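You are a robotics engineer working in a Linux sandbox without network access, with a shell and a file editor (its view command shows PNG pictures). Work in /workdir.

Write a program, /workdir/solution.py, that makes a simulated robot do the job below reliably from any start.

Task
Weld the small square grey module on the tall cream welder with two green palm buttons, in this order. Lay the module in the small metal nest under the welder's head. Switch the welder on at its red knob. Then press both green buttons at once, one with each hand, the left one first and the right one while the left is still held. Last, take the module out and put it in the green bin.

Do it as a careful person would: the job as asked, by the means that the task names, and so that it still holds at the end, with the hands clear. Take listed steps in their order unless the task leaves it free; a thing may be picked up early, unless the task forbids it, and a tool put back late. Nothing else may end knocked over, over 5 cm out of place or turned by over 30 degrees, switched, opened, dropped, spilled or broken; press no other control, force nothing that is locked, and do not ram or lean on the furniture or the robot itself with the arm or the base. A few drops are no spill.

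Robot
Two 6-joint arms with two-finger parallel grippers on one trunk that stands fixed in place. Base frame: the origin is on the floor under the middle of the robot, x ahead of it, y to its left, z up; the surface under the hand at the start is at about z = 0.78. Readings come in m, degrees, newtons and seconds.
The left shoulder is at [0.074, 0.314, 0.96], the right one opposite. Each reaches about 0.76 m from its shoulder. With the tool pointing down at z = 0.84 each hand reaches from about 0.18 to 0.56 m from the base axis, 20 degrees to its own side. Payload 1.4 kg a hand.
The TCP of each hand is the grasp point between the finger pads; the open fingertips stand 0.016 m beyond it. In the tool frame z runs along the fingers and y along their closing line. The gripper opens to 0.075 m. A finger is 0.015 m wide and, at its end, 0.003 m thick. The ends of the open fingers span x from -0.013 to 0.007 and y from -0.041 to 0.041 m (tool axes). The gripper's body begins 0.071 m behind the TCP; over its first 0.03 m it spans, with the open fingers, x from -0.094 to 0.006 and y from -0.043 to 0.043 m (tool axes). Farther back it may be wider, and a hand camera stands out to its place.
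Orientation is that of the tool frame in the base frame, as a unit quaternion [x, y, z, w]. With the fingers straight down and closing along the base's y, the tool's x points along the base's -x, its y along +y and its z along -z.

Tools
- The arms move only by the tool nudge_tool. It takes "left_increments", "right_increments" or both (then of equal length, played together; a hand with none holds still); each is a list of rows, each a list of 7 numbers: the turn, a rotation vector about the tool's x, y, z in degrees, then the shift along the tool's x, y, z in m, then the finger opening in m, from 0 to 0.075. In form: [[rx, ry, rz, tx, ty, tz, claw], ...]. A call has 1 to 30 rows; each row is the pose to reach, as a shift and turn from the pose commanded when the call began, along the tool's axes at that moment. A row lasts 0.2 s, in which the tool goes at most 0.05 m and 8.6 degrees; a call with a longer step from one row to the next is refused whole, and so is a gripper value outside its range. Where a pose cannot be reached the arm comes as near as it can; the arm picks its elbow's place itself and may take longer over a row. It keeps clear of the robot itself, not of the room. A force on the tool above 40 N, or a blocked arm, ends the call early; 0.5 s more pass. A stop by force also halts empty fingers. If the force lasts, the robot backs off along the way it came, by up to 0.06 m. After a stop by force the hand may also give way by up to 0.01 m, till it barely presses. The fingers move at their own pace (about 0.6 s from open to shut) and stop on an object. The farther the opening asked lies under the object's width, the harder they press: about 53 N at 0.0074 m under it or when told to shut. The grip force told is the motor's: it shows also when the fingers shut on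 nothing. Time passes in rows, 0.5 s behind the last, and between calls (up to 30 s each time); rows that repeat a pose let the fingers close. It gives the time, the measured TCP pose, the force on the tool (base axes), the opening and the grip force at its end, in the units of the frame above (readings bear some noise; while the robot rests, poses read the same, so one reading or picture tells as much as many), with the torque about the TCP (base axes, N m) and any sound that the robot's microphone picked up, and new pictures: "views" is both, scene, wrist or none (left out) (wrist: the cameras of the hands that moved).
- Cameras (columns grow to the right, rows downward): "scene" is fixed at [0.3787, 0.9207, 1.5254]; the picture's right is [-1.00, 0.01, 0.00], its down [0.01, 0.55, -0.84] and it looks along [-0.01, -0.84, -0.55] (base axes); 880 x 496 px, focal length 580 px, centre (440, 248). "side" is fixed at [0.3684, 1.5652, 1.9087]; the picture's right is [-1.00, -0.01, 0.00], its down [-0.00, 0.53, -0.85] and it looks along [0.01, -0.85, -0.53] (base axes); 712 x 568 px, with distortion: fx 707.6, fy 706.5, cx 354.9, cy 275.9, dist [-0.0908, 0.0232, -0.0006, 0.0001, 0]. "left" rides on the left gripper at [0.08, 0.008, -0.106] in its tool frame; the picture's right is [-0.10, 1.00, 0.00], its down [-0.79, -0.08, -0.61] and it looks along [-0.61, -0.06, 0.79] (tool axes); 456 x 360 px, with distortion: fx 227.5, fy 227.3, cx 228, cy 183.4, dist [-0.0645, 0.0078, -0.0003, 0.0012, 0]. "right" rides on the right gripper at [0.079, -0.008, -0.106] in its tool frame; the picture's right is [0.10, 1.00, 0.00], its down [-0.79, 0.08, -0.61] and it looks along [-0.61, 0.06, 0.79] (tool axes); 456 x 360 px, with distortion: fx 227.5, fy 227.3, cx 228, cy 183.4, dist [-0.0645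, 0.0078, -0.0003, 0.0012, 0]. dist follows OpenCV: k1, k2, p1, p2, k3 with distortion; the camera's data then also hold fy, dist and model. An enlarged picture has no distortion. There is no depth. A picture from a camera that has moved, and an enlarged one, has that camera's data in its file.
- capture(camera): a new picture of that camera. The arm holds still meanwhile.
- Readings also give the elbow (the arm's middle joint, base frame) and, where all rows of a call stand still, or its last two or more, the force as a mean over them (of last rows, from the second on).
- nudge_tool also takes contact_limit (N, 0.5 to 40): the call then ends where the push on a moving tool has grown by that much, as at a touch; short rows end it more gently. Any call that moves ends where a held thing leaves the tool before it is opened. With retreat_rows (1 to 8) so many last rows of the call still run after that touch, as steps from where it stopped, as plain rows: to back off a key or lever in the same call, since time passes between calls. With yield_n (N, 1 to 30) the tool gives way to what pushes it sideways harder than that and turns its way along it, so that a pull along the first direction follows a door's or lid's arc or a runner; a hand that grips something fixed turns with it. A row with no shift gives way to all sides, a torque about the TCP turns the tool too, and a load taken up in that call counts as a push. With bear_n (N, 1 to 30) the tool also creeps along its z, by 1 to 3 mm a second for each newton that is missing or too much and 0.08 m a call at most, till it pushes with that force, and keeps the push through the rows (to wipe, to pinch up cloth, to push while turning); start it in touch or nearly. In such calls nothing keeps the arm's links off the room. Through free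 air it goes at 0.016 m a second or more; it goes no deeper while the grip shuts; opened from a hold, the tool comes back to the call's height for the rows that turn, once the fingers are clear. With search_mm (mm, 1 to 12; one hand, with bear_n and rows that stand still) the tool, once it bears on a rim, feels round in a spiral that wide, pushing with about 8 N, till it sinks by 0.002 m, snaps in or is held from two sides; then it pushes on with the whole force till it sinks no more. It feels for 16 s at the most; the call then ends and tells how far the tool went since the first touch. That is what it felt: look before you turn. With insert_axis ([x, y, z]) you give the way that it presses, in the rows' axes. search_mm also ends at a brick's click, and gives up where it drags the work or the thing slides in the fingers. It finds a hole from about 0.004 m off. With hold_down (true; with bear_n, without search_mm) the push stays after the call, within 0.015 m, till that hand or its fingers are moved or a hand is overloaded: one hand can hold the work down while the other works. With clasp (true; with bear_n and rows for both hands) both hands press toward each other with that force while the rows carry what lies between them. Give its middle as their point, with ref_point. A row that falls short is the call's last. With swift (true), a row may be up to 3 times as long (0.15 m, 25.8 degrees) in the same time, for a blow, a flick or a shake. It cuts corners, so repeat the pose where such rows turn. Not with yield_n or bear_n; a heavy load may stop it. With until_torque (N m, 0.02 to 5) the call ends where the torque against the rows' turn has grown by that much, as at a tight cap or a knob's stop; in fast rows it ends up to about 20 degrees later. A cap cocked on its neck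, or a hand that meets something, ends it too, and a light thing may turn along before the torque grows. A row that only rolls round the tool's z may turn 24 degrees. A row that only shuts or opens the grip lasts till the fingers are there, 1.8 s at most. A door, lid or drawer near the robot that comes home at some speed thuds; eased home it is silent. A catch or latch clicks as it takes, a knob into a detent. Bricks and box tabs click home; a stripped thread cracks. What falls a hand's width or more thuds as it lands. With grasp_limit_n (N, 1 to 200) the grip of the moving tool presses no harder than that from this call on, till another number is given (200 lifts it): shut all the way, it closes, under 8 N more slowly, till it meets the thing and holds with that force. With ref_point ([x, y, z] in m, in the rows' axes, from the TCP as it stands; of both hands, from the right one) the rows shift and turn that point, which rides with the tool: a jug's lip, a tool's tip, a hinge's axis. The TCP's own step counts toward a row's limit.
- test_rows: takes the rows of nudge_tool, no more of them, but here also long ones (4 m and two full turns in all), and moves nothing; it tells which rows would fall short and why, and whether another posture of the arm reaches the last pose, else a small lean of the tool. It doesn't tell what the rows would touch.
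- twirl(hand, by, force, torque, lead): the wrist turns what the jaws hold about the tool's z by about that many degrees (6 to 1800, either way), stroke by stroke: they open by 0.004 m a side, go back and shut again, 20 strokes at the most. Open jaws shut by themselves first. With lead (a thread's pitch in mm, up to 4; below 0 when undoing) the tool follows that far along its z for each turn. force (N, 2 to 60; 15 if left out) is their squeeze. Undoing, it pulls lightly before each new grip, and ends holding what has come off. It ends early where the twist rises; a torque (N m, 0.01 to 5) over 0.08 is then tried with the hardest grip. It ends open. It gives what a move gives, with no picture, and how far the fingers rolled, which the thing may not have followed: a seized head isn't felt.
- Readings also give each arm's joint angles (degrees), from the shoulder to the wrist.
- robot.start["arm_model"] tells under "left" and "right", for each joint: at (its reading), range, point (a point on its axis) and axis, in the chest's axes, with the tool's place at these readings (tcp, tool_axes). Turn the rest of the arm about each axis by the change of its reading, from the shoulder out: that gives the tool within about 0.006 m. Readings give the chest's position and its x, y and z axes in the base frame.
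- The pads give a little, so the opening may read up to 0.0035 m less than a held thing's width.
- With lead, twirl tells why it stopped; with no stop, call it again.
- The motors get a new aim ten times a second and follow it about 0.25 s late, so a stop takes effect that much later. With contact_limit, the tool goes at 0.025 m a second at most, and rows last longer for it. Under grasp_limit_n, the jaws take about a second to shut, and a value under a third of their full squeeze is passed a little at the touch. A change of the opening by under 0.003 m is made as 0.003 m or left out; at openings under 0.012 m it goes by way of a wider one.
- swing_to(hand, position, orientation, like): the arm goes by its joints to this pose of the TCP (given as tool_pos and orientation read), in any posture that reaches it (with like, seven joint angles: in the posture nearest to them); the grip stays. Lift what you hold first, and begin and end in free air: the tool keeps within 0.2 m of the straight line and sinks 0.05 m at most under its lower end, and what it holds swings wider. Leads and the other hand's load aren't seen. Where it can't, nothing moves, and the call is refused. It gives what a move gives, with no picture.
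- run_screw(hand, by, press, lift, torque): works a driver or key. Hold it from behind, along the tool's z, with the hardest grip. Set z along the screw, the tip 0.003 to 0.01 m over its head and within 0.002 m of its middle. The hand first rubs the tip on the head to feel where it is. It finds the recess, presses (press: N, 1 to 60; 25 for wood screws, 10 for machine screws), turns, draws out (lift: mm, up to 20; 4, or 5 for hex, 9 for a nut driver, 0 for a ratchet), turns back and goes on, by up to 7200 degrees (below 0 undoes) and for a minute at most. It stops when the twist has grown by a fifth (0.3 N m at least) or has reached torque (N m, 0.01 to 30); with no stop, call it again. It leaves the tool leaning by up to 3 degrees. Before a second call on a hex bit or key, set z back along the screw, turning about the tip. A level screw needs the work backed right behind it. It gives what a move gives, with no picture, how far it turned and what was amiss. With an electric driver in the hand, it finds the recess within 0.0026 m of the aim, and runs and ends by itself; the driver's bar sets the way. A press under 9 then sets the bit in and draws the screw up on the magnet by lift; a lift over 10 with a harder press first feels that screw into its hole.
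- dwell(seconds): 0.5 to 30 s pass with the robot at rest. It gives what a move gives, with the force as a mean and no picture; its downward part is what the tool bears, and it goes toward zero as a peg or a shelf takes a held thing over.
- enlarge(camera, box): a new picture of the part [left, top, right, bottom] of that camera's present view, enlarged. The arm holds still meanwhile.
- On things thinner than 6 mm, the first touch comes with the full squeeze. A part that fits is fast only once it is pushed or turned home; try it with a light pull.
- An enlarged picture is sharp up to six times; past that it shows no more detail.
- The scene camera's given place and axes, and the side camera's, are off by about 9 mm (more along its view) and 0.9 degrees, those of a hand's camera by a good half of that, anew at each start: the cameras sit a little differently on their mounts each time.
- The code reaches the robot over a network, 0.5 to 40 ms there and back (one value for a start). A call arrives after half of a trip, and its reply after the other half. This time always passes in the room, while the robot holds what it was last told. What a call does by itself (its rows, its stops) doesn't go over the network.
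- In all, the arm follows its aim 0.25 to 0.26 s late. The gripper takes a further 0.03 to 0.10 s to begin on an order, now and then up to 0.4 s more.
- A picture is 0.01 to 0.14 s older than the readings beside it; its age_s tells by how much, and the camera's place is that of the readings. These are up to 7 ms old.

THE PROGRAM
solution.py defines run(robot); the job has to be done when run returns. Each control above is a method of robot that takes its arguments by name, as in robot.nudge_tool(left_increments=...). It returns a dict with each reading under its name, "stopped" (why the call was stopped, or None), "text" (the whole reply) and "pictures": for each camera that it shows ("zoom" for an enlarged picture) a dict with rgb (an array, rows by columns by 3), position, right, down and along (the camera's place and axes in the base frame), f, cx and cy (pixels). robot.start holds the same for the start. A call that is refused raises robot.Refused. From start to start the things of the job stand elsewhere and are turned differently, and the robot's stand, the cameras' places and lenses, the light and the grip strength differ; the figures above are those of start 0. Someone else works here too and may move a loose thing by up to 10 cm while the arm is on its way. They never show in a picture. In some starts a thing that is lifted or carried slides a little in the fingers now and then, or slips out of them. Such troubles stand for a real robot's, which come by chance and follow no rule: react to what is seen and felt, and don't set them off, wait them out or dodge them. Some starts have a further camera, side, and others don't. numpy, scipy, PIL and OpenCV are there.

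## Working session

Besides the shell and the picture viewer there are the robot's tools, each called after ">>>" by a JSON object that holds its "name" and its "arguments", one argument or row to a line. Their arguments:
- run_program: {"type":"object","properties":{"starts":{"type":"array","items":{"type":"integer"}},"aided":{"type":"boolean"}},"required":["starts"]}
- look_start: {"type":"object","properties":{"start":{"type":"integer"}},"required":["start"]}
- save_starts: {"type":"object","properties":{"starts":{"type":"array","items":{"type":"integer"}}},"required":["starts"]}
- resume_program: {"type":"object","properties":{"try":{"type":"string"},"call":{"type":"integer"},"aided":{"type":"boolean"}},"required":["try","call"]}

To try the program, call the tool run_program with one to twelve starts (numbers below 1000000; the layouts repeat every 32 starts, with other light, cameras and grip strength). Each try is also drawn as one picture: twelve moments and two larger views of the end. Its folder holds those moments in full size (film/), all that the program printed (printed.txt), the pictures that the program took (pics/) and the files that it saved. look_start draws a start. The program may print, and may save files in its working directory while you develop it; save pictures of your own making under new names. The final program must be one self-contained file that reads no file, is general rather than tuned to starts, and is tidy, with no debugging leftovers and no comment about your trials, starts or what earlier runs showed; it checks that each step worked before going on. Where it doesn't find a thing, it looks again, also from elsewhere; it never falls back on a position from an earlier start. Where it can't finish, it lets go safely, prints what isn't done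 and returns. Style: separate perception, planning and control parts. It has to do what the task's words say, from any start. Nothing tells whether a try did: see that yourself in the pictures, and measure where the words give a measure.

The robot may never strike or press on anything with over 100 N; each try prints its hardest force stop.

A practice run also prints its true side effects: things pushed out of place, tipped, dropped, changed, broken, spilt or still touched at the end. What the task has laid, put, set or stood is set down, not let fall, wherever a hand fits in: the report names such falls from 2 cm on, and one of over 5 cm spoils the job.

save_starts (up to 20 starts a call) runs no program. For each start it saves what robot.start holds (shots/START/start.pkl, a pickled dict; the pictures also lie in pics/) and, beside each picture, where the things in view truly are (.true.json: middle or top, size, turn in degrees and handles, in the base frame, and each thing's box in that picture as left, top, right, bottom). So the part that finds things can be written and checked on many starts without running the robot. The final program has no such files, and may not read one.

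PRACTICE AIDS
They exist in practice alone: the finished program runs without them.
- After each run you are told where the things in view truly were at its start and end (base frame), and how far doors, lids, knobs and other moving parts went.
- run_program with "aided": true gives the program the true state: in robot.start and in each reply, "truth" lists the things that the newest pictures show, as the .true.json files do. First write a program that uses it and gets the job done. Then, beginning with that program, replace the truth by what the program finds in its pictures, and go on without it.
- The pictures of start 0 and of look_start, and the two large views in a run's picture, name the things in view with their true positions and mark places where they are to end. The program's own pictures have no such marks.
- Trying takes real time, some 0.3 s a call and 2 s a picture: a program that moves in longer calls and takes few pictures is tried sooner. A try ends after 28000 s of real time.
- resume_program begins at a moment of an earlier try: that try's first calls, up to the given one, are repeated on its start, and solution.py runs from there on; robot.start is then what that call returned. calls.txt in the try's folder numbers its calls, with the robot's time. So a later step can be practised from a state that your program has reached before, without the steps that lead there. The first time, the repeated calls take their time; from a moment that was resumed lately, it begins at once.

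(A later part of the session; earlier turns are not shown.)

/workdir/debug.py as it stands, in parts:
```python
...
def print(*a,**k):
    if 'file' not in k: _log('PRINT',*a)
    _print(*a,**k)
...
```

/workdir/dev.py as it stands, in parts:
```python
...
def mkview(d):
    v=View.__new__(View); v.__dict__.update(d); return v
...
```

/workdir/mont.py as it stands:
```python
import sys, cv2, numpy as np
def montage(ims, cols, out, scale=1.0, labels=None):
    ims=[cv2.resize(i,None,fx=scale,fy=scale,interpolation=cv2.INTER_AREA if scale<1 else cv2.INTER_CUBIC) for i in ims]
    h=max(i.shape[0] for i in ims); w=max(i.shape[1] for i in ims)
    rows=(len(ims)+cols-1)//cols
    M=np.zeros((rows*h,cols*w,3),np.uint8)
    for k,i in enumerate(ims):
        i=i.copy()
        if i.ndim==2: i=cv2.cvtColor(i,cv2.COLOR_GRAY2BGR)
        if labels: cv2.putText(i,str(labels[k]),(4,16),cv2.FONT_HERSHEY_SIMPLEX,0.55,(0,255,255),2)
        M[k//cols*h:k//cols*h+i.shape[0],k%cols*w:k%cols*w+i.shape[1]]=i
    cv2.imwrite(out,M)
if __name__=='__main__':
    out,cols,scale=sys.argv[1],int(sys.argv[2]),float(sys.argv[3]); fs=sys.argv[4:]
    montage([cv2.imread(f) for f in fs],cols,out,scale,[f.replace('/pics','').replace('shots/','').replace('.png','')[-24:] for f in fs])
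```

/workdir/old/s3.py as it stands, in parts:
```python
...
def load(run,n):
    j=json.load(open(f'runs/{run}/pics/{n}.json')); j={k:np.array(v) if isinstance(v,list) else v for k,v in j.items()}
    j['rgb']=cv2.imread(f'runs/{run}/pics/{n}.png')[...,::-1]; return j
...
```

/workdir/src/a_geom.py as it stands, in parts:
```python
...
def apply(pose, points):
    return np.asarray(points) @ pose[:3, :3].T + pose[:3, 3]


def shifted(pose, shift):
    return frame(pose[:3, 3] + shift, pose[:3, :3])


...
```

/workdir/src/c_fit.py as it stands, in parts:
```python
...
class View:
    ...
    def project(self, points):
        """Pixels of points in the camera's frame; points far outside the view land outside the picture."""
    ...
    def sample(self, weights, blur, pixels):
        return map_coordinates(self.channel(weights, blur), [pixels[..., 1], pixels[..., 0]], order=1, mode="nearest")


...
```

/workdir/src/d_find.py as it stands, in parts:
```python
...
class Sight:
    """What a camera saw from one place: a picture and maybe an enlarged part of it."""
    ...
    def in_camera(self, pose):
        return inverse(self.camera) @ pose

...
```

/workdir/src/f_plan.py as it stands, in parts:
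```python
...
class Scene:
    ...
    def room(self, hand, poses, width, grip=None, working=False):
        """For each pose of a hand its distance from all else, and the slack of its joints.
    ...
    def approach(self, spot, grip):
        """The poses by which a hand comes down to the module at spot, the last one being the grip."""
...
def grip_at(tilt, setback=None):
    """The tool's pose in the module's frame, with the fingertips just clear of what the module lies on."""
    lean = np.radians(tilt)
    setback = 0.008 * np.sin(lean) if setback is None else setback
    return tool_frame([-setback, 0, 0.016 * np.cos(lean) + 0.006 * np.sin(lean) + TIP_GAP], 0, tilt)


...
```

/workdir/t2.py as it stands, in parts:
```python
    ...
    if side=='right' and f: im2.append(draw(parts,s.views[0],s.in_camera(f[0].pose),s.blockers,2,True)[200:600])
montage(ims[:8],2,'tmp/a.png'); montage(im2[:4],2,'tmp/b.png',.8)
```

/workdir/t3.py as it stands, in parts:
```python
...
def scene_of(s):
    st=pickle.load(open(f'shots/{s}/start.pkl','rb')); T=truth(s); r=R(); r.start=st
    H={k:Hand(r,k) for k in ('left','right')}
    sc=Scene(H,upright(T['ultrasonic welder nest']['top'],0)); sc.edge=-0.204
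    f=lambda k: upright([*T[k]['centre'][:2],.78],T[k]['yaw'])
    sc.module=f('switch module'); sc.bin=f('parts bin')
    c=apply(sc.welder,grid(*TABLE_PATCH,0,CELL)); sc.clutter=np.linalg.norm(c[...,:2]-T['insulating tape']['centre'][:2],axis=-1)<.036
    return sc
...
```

View /workdir/runs/020_start3/disp.png

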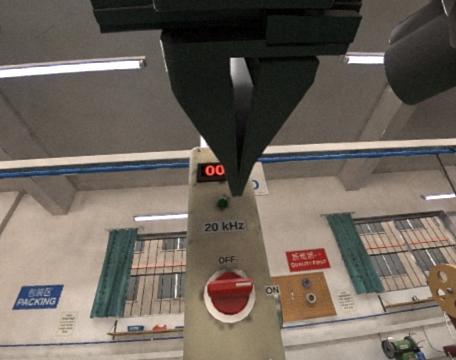

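```bash
cd /workdir && cat dev.py | head -60; grep -l "tilt 180\|tilt 17" runs/*/log.txt; grep -h "tilt 180\|tilt 17" runs/*/log.txt | cut -c1-170 | head -20; python3 - <<'E'
import pickle,glob,numpy as np,collections
d=collections.defaultdict(list)
for f in sorted(glob.glob('/workdir/runs/01[5-9]*/moves.pkl')):
    for m in pickle.load(open(f,'rb')): d[(m['who'],m['held'])].append(np.linalg.norm(m['miss']))
for k,v in sorted(d.items()): print(k,len(v),np.round(np.percentile(v,[50,90,100]),1))
E
```

```text
import json, pickle, glob, os, sys, time
for _f in sorted(glob.glob('/workdir/src/*.py')): exec(compile(open(_f).read(),_f,'exec'))
from mont import montage
np.set_printoptions(precision=4, suppress=True, linewidth=200)
def truth(s):
    T={}
    for f in glob.glob(f'/workdir/shots/{s}/pics/*.true.json'):
        j=json.load(open(f))
        L=j if isinstance(j,list) else j.get('things',j)
        if isinstance(L,dict): T.update(L)
        else: T.update({t['name']:t for t in L})
    return T
def draw(parts,view,pose,blockers=(),s=1,flip=False,gamma=1.0,im=None,col=(255,0,255)):
    if im is None:
        im=cv2.resize((255*(view.rgb[...,::-1]/255.)**gamma).astype(np.uint8),None,fx=s,fy=s,interpolation=cv2.INTER_CUBIC)
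    o=outline_of(parts,view,pose,blockers)
    for p in view.project(apply(pose,o.points)):
        cv2.circle(im,tuple(np.round(((p+0.5)*s-0.5)*16).astype(int)),10,col,-1,cv2.LINE_AA,4)
    return im[::-1,::-1].copy() if flip else im
def mkview(d):
    v=View.__new__(View); v.__dict__.update(d); return v
def survey(pattern='runs/01[23]_start*/log.pkl'):
    for f in sorted(glob.glob(pattern)):
        T,log=pickle.load(open(f,'rb'))
        for tag,side,views,cam,bl,fit,W,pose,read in log:
            yield f.split('/')[1],T,tag,side,Sight([mkview(d) for d in views],cam,bl),fit,W
runs/015_start0/log.txt
[ 69    88] f19 fit_module sup 0.24 n 254 at [-79.3  -0.3 -43.2] -0.1 tilt 0.2 err [ 72.7 -35.3   1.8] 6.9 true [-152.   35.  -45.] -7.0 tilt 180
[ 73    91] f21 fit_module sup 0.23 n 280 at [-87.8  -4.9 -42.4] 1.1 tilt 0.4 err [ 64.2 -39.9   2.6] 8.1 true [-152.   35.  -45.] -7.0 tilt 180
[ 76    95] f23 fit_module sup 0.00 n 0 at [200. -18. -45.] -0.0 tilt 0.0 err [352. -53.   0.] 7.0 true [-152.   35.  -45.] -7.0 tilt 180
[ 82   102] f26 fit_module sup 0.00 n 0 at [200. -24. -45.] -0.0 tilt 0.0 err [352. -59.   0.] 7.0 true [-152.   35.  -45.] -7.0 tilt 180
[ 82   102] f27 fit_module sup 0.38 n 48 at [   7.1 -676.5  -45.5] 1.1 tilt 0.0 err [ 159.1 -711.5   -0.5] 8.1 true [-152.   35.  -45.] -7.0 tilt 180
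[ 86   109] f29 fit_module sup 0.48 n 65 at [-21.3 -53.8 -15.9] -0.4 tilt 0.2 err [130.7 -88.8  29.1] 6.6 true [-152.   35.  -45.] -7.0 tilt 180
[ 90   115] f31 fit_module sup 0.28 n 86 at [-65.6 155.1 -44.7] -0.6 tilt 0.0 err [ 86.4 120.1   0.3] 6.4 true [-152.   35.  -45.] -7.0 tilt 180
[ 94   121] f33 fit_module sup 0.00 n 0 at [218.  68. -45.] 0.0 tilt 0.0 err [370.  33.  -0.] 7.0 true [-152.   35.  -45.] -7.0 tilt 180
[ 94   121] f34 fit_module sup 0.17 n 153 at [-243.2  -53.   -45. ] -1.0 tilt 0.0 err [-91.2 -88.   -0. ] 6.0 true [-152.   35.  -45.] -7.0 tilt 180
[ 98   129] f36 fit_module sup 0.00 n 0 at [218. -78. -45.] -0.0 tilt 0.0 err [ 370. -113.    0.] 7.0 true [-152.   35.  -45.] -7.0 tilt 180
[ 98   129] f37 fit_module sup 0.00 n 0 at [152. -44. -15.] -0.0 tilt 0.0 err [304. -79.  30.] 7.0 true [-152.   35.  -45.] -7.0 tilt 180
[101   133] f39 fit_module sup 0.34 n 35 at [ -63.7 -733.7  -44.8] -30.6 tilt 0.0 err [  88.3 -768.7    0.2] -23.6 true [-152.   35.  -45.] -7.0 tilt 180
[104   137] f41 fit_module sup 0.00 n 0 at [218. -74. -45.] -0.0 tilt 0.0 err [ 370. -109.    0.] 7.0 true [-152.   35.  -45.] -7.0 tilt 180
[104   137] f42 fit_module sup 0.00 n 0 at [142. -38. -15.] -0.0 tilt 0.0 err [294. -73.  30.] 7.0 true [-152.   35.  -45.] -7.0 tilt 180
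[108   143] f44 fit_module sup 0.76 n 17 at [ 158.1 -116.   -45.3] -1.0 tilt 0.0 err [ 310.1 -151.    -0.3] 6.0 true [-152.   35.  -45.] -7.0 tilt 180
[108   143] f45 fit_module sup 0.43 n 53 at [-18.5 -54.9 -15.4] -29.4 tilt 0.0 err [133.5 -89.9  29.6] -22.4 true [-152.   35.  -45.] -7.0 tilt 180
[112   149] f47 fit_module sup 0.18 n 51 at [-260.6  207.3  -44.8] -3.1 tilt 0.0 err [-108.6  172.3    0.2] 3.9 true [-152.   35.  -45.] -7.0 tilt 180
[112   149] f48 fit_module sup 0.50 n 28 at [  15.6 -654.   -44.5] 29.9 tilt 0.0 err [ 167.6 -689.     0.5] 36.9 true [-152.   35.  -45.] -7.0 tilt 180
[116   157] f50 fit_module sup 0.40 n 57 at [ -55.3 -746.5  -44.1] -32.3 tilt 0.1 err [  96.7 -781.5    0.9] -25.3 true [-152.   35.  -45.] -7.0 tilt 180
[116   157] f51 fit_module sup 0.33 n 46 at [  30.2 -683.2  -44.7] 32.2 tilt 0.1 err [ 182.2 -718.2    0.3] 39.2 true [-152.   35.  -45.] -7.0 tilt 180
('_f', False) 2 [2.5 3.4 3.7]
('draw_back<set_down', False) 2 [1.7 2.  2.1]
('draw_back<take', True) 1 [1.4 1.4 1.4]
('find_welder', False) 2 [1.7 1.9 1.9]
('find_welder<run', False) 2 [1.6 1.7 1.7]
('go', False) 6 [1.5 3.6 5.2]
('go', True) 4 [4.4 7.  8.1]
('go<press_buttons', False) 2 [2.9 3.5 3.6]
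('go<put', True) 2 [1.2 1.6 1.7]
('go<rest', False) 6 [ 1.9  8.4 13.6]
('go<switch_on', False) 1 [1.9 1.9 1.9]
('go<take', False) 3 [ 1.8 17.4 21.3]
('let_go', False) 1 [5.6 5.6 5.6]
('let_go<bring', False) 1 [5.1 5.1 5.1]
('press_buttons<run', False) 2 [29.5 30.1 30.3]
('reach<draw_back', False) 2 [1.6 1.9 2. ]
('reach<draw_back', True) 3 [ 3.8  9.5 10.9]
('reach<press_buttons', False) 5 [2.1 3.3 3.9]
('reach<set_down', True) 14 [3.  6.2 6.8]
('reach<switch_on', False) 3 [2.1 2.2 2.2]
('reach<take', False) 8 [ 3.  21.9 22.3]
('set_down', False) 1 [0.8 0.8 0.8]
('set_down', True) 3 [3.3 7.6 8.6]
('settle', False) 4 [1.8 2.9 3.4]
('switch_on<run', False) 2 [1.8 2.  2.1]
('take', False) 3 [1.5 3.1 3.5]
('take', True) 2 [8.4 9.4 9.7]
('visit', False) 9 [1.7 4.8 4.8]
('visit<calibrate_camera', False) 2 [2.  2.6 2.7]
('visit<face_welder', False) 2 [1.1 1.2 1.2]
('visit<inspect_module', False) 4 [4.3 4.6 4.7]
('visit<search', False) 2 [1.6 1.9 2. ]
```

```bash
cd /workdir && cat > t8.py <<'E'
from dev import *
F={f['n']:f for f in pickle.load(open('runs/019_start3/fits.pkl','rb'))}
ims=[]
for n in (20,21):
    f=F[n]; v=mkview(f['views'][0]); s=Sight([v],f['camera'],f['blockers'])
    # rectify the front face x=-0.041
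    y,z=np.meshgrid(np.arange(0.05,-0.05,-0.0004),np.arange(0.42,0.2,-0.0004))
    P=np.stack([np.full_like(y,-0.040),y,z],-1)
    px=v.project(apply(s.in_camera(f['fit']),P)).astype(np.float32)
    im=cv2.remap(v.rgb[...,::-1].copy(),px[...,0],px[...,1],cv2.INTER_CUBIC)
    for k,zz in enumerate(np.arange(0.42,0.2,-0.02)): cv2.putText(im,f'{zz:.2f}',(0,k*50+4),0,0.4,(0,255,255))
    ims.append(im)
    y,z=np.meshgrid(np.arange(-0.02,0.02,0.001),np.arange(0.335,0.375,0.001)); P=np.stack([np.full_like(y,-0.040),y,z],-1)
    r=v.sample(RED,0.8,v.project(apply(s.in_camera(f['fit']),P))); print(np.percentile(r,[10,50,90,95,100]))
cv2.imwrite('tmp/a.png',np.hstack(ims))
E
python3 t8.py; python3 mont.py tmp/m.png 2 0.8 runs/015_start0/f019*.jpg runs/015_start0/f021*.jpg runs/015_start0/f029*.jpg runs/015_start0/f034*.jpg
```

```text
[0.0773 0.1667 0.1813 0.1844 0.197 ]
[0.0582 0.1698 0.185  0.188  0.195 ]
```

View /workdir/tmp/a.png

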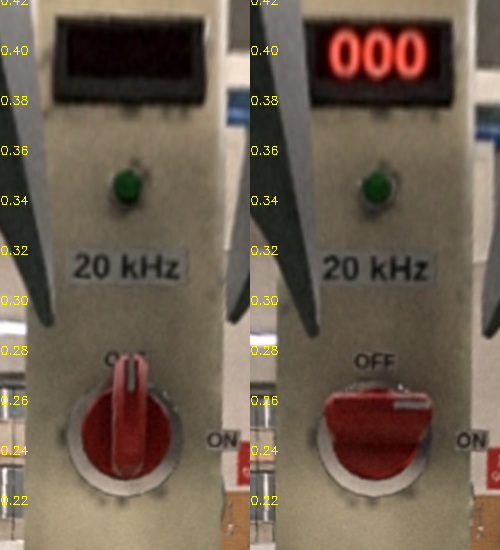

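View /workdir/tmp/m.png

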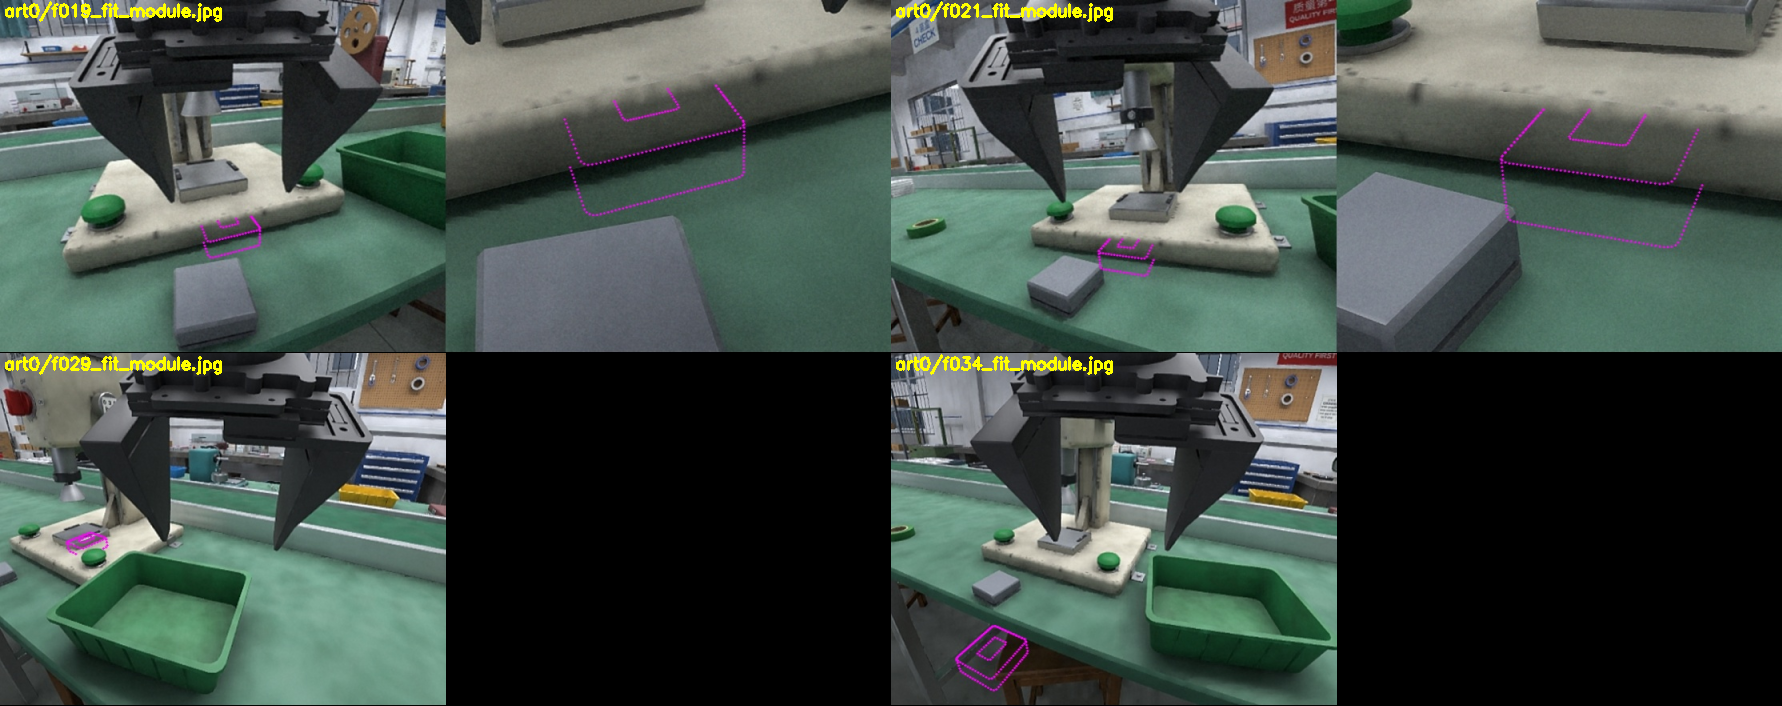

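```bash
cd /workdir && cat t6.py; echo ----; cat t3.py
```

```text
from t3 import *
import builtins
sc=scene_of(3); h=sc.hands['left']
for gap in (0.0045,0.007):
  for tilt in (61,63,65,67,69):
    out=[]
    for sb in (0.011,0.014,0.017,0.02,0.023):
        g=shifted(grip_at(tilt,sb),[0,0,gap-TIP_GAP])
        out.append(f'{1e3*sc.room(h,sc.approach(sc.welder,g),0.064,None,True)[0].min():.1f}')
    print(gap,tilt,out)
----
from dev import *
class R: pass
def scene_of(s):
    st=pickle.load(open(f'shots/{s}/start.pkl','rb')); T=truth(s); r=R(); r.start=st
    H={k:Hand(r,k) for k in ('left','right')}
    sc=Scene(H,upright(T['ultrasonic welder nest']['top'],0)); sc.edge=-0.204
    f=lambda k: upright([*T[k]['centre'][:2],.78],T[k]['yaw'])
    sc.module=f('switch module'); sc.bin=f('parts bin')
    c=apply(sc.welder,grid(*TABLE_PATCH,0,CELL)); sc.clutter=np.linalg.norm(c[...,:2]-T['insulating tape']['centre'][:2],axis=-1)<.036
    return sc
def show(sc,t):
    if t is None: return 'NONE'
    L=sc.local(t.target); tilt=np.degrees(np.arccos(-t.grip[2,2]))
    return f'{t.hand.side[0]}{tilt:.0f} y{yaw_of(t.source):.0f}->({L[0,3]:.2f},{L[1,3]:.2f},{yaw_of(L):.0f}) c{t.cost:.1f} d{1e3*sc.room(t.hand,sc.approach(t.source,t.grip),.075,None,True)[0].min():.0f}/{1e3*sc.room(t.hand,sc.approach(t.target,t.grip),RELEASE_OPENING,t.grip,True)[0].min():.0f}'
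if __name__=='__main__':
  for s in map(int,sys.argv[1:]):
    sc=scene_of(s); out=[]; t0=time.time()
    for targets,grips,done in (([sc.welder],NEST_GRIPS,lambda: sc.in_nest(sc.module,.004)),(bin_spots(sc),FREE_GRIPS,lambda: sc.in_bin(sc.module))):
        for k in range(4):
            t=plan_transfer(sc,targets,grips); out.append(show(sc,t))
            if t is None: sc.module=sc.welder; break
            sc.module=t.target
            if done(): break
    print(s,' | '.join(out),round(time.time()-t0),flush=True)
```

```bash
cd /workdir && cat > t6.py <<'E'
from t3 import *
sc=scene_of(3); h=sc.hands['left']
for dx in (-0.003,0,0.004,0.0076):
  for tilt in (63,65,66.5,68):
    out=[]
    for sb in (0.016,0.018,0.021,0.026):
        g=grip_at(tilt,sb)
        out.append(f'{1e3*sc.room(h,sc.approach(shifted(sc.welder,[dx,0,0]),g),0.075,None,True)[0].min():.1f}')
    print(dx,tilt,out)
E
python3 t6.py
```

```text
-0.003 63 ['5.0', '6.8', '9.7', '14.6']
-0.003 65 ['8.4', '10.4', '13.4', '15.8']
-0.003 66.5 ['11.2', '11.5', '11.5', '11.5']
-0.003 68 ['7.2', '7.2', '7.2', '7.2']
0 63 ['2.8', '4.1', '6.8', '11.6']
0 65 ['5.5', '7.4', '10.4', '15.3']
0 66.5 ['8.2', '10.2', '11.5', '11.5']
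0 68 ['7.2', '7.2', '7.2', '7.2']
0.004 63 ['2.4', '2.4', '3.4', '7.7']
0.004 65 ['1.9', '3.6', '6.4', '11.4']
0.004 66.5 ['4.3', '6.2', '9.2', '11.5']
0.004 68 ['7.1', '7.2', '7.2', '7.2']
0.0076 63 ['0.0', '0.9', '2.4', '4.5']
0.0076 65 ['1.4', '1.4', '3.0', '7.8']
0.0076 66.5 ['0.9', '2.7', '5.6', '10.6']
0.0076 68 ['3.5', '5.5', '7.2', '7.2']
```

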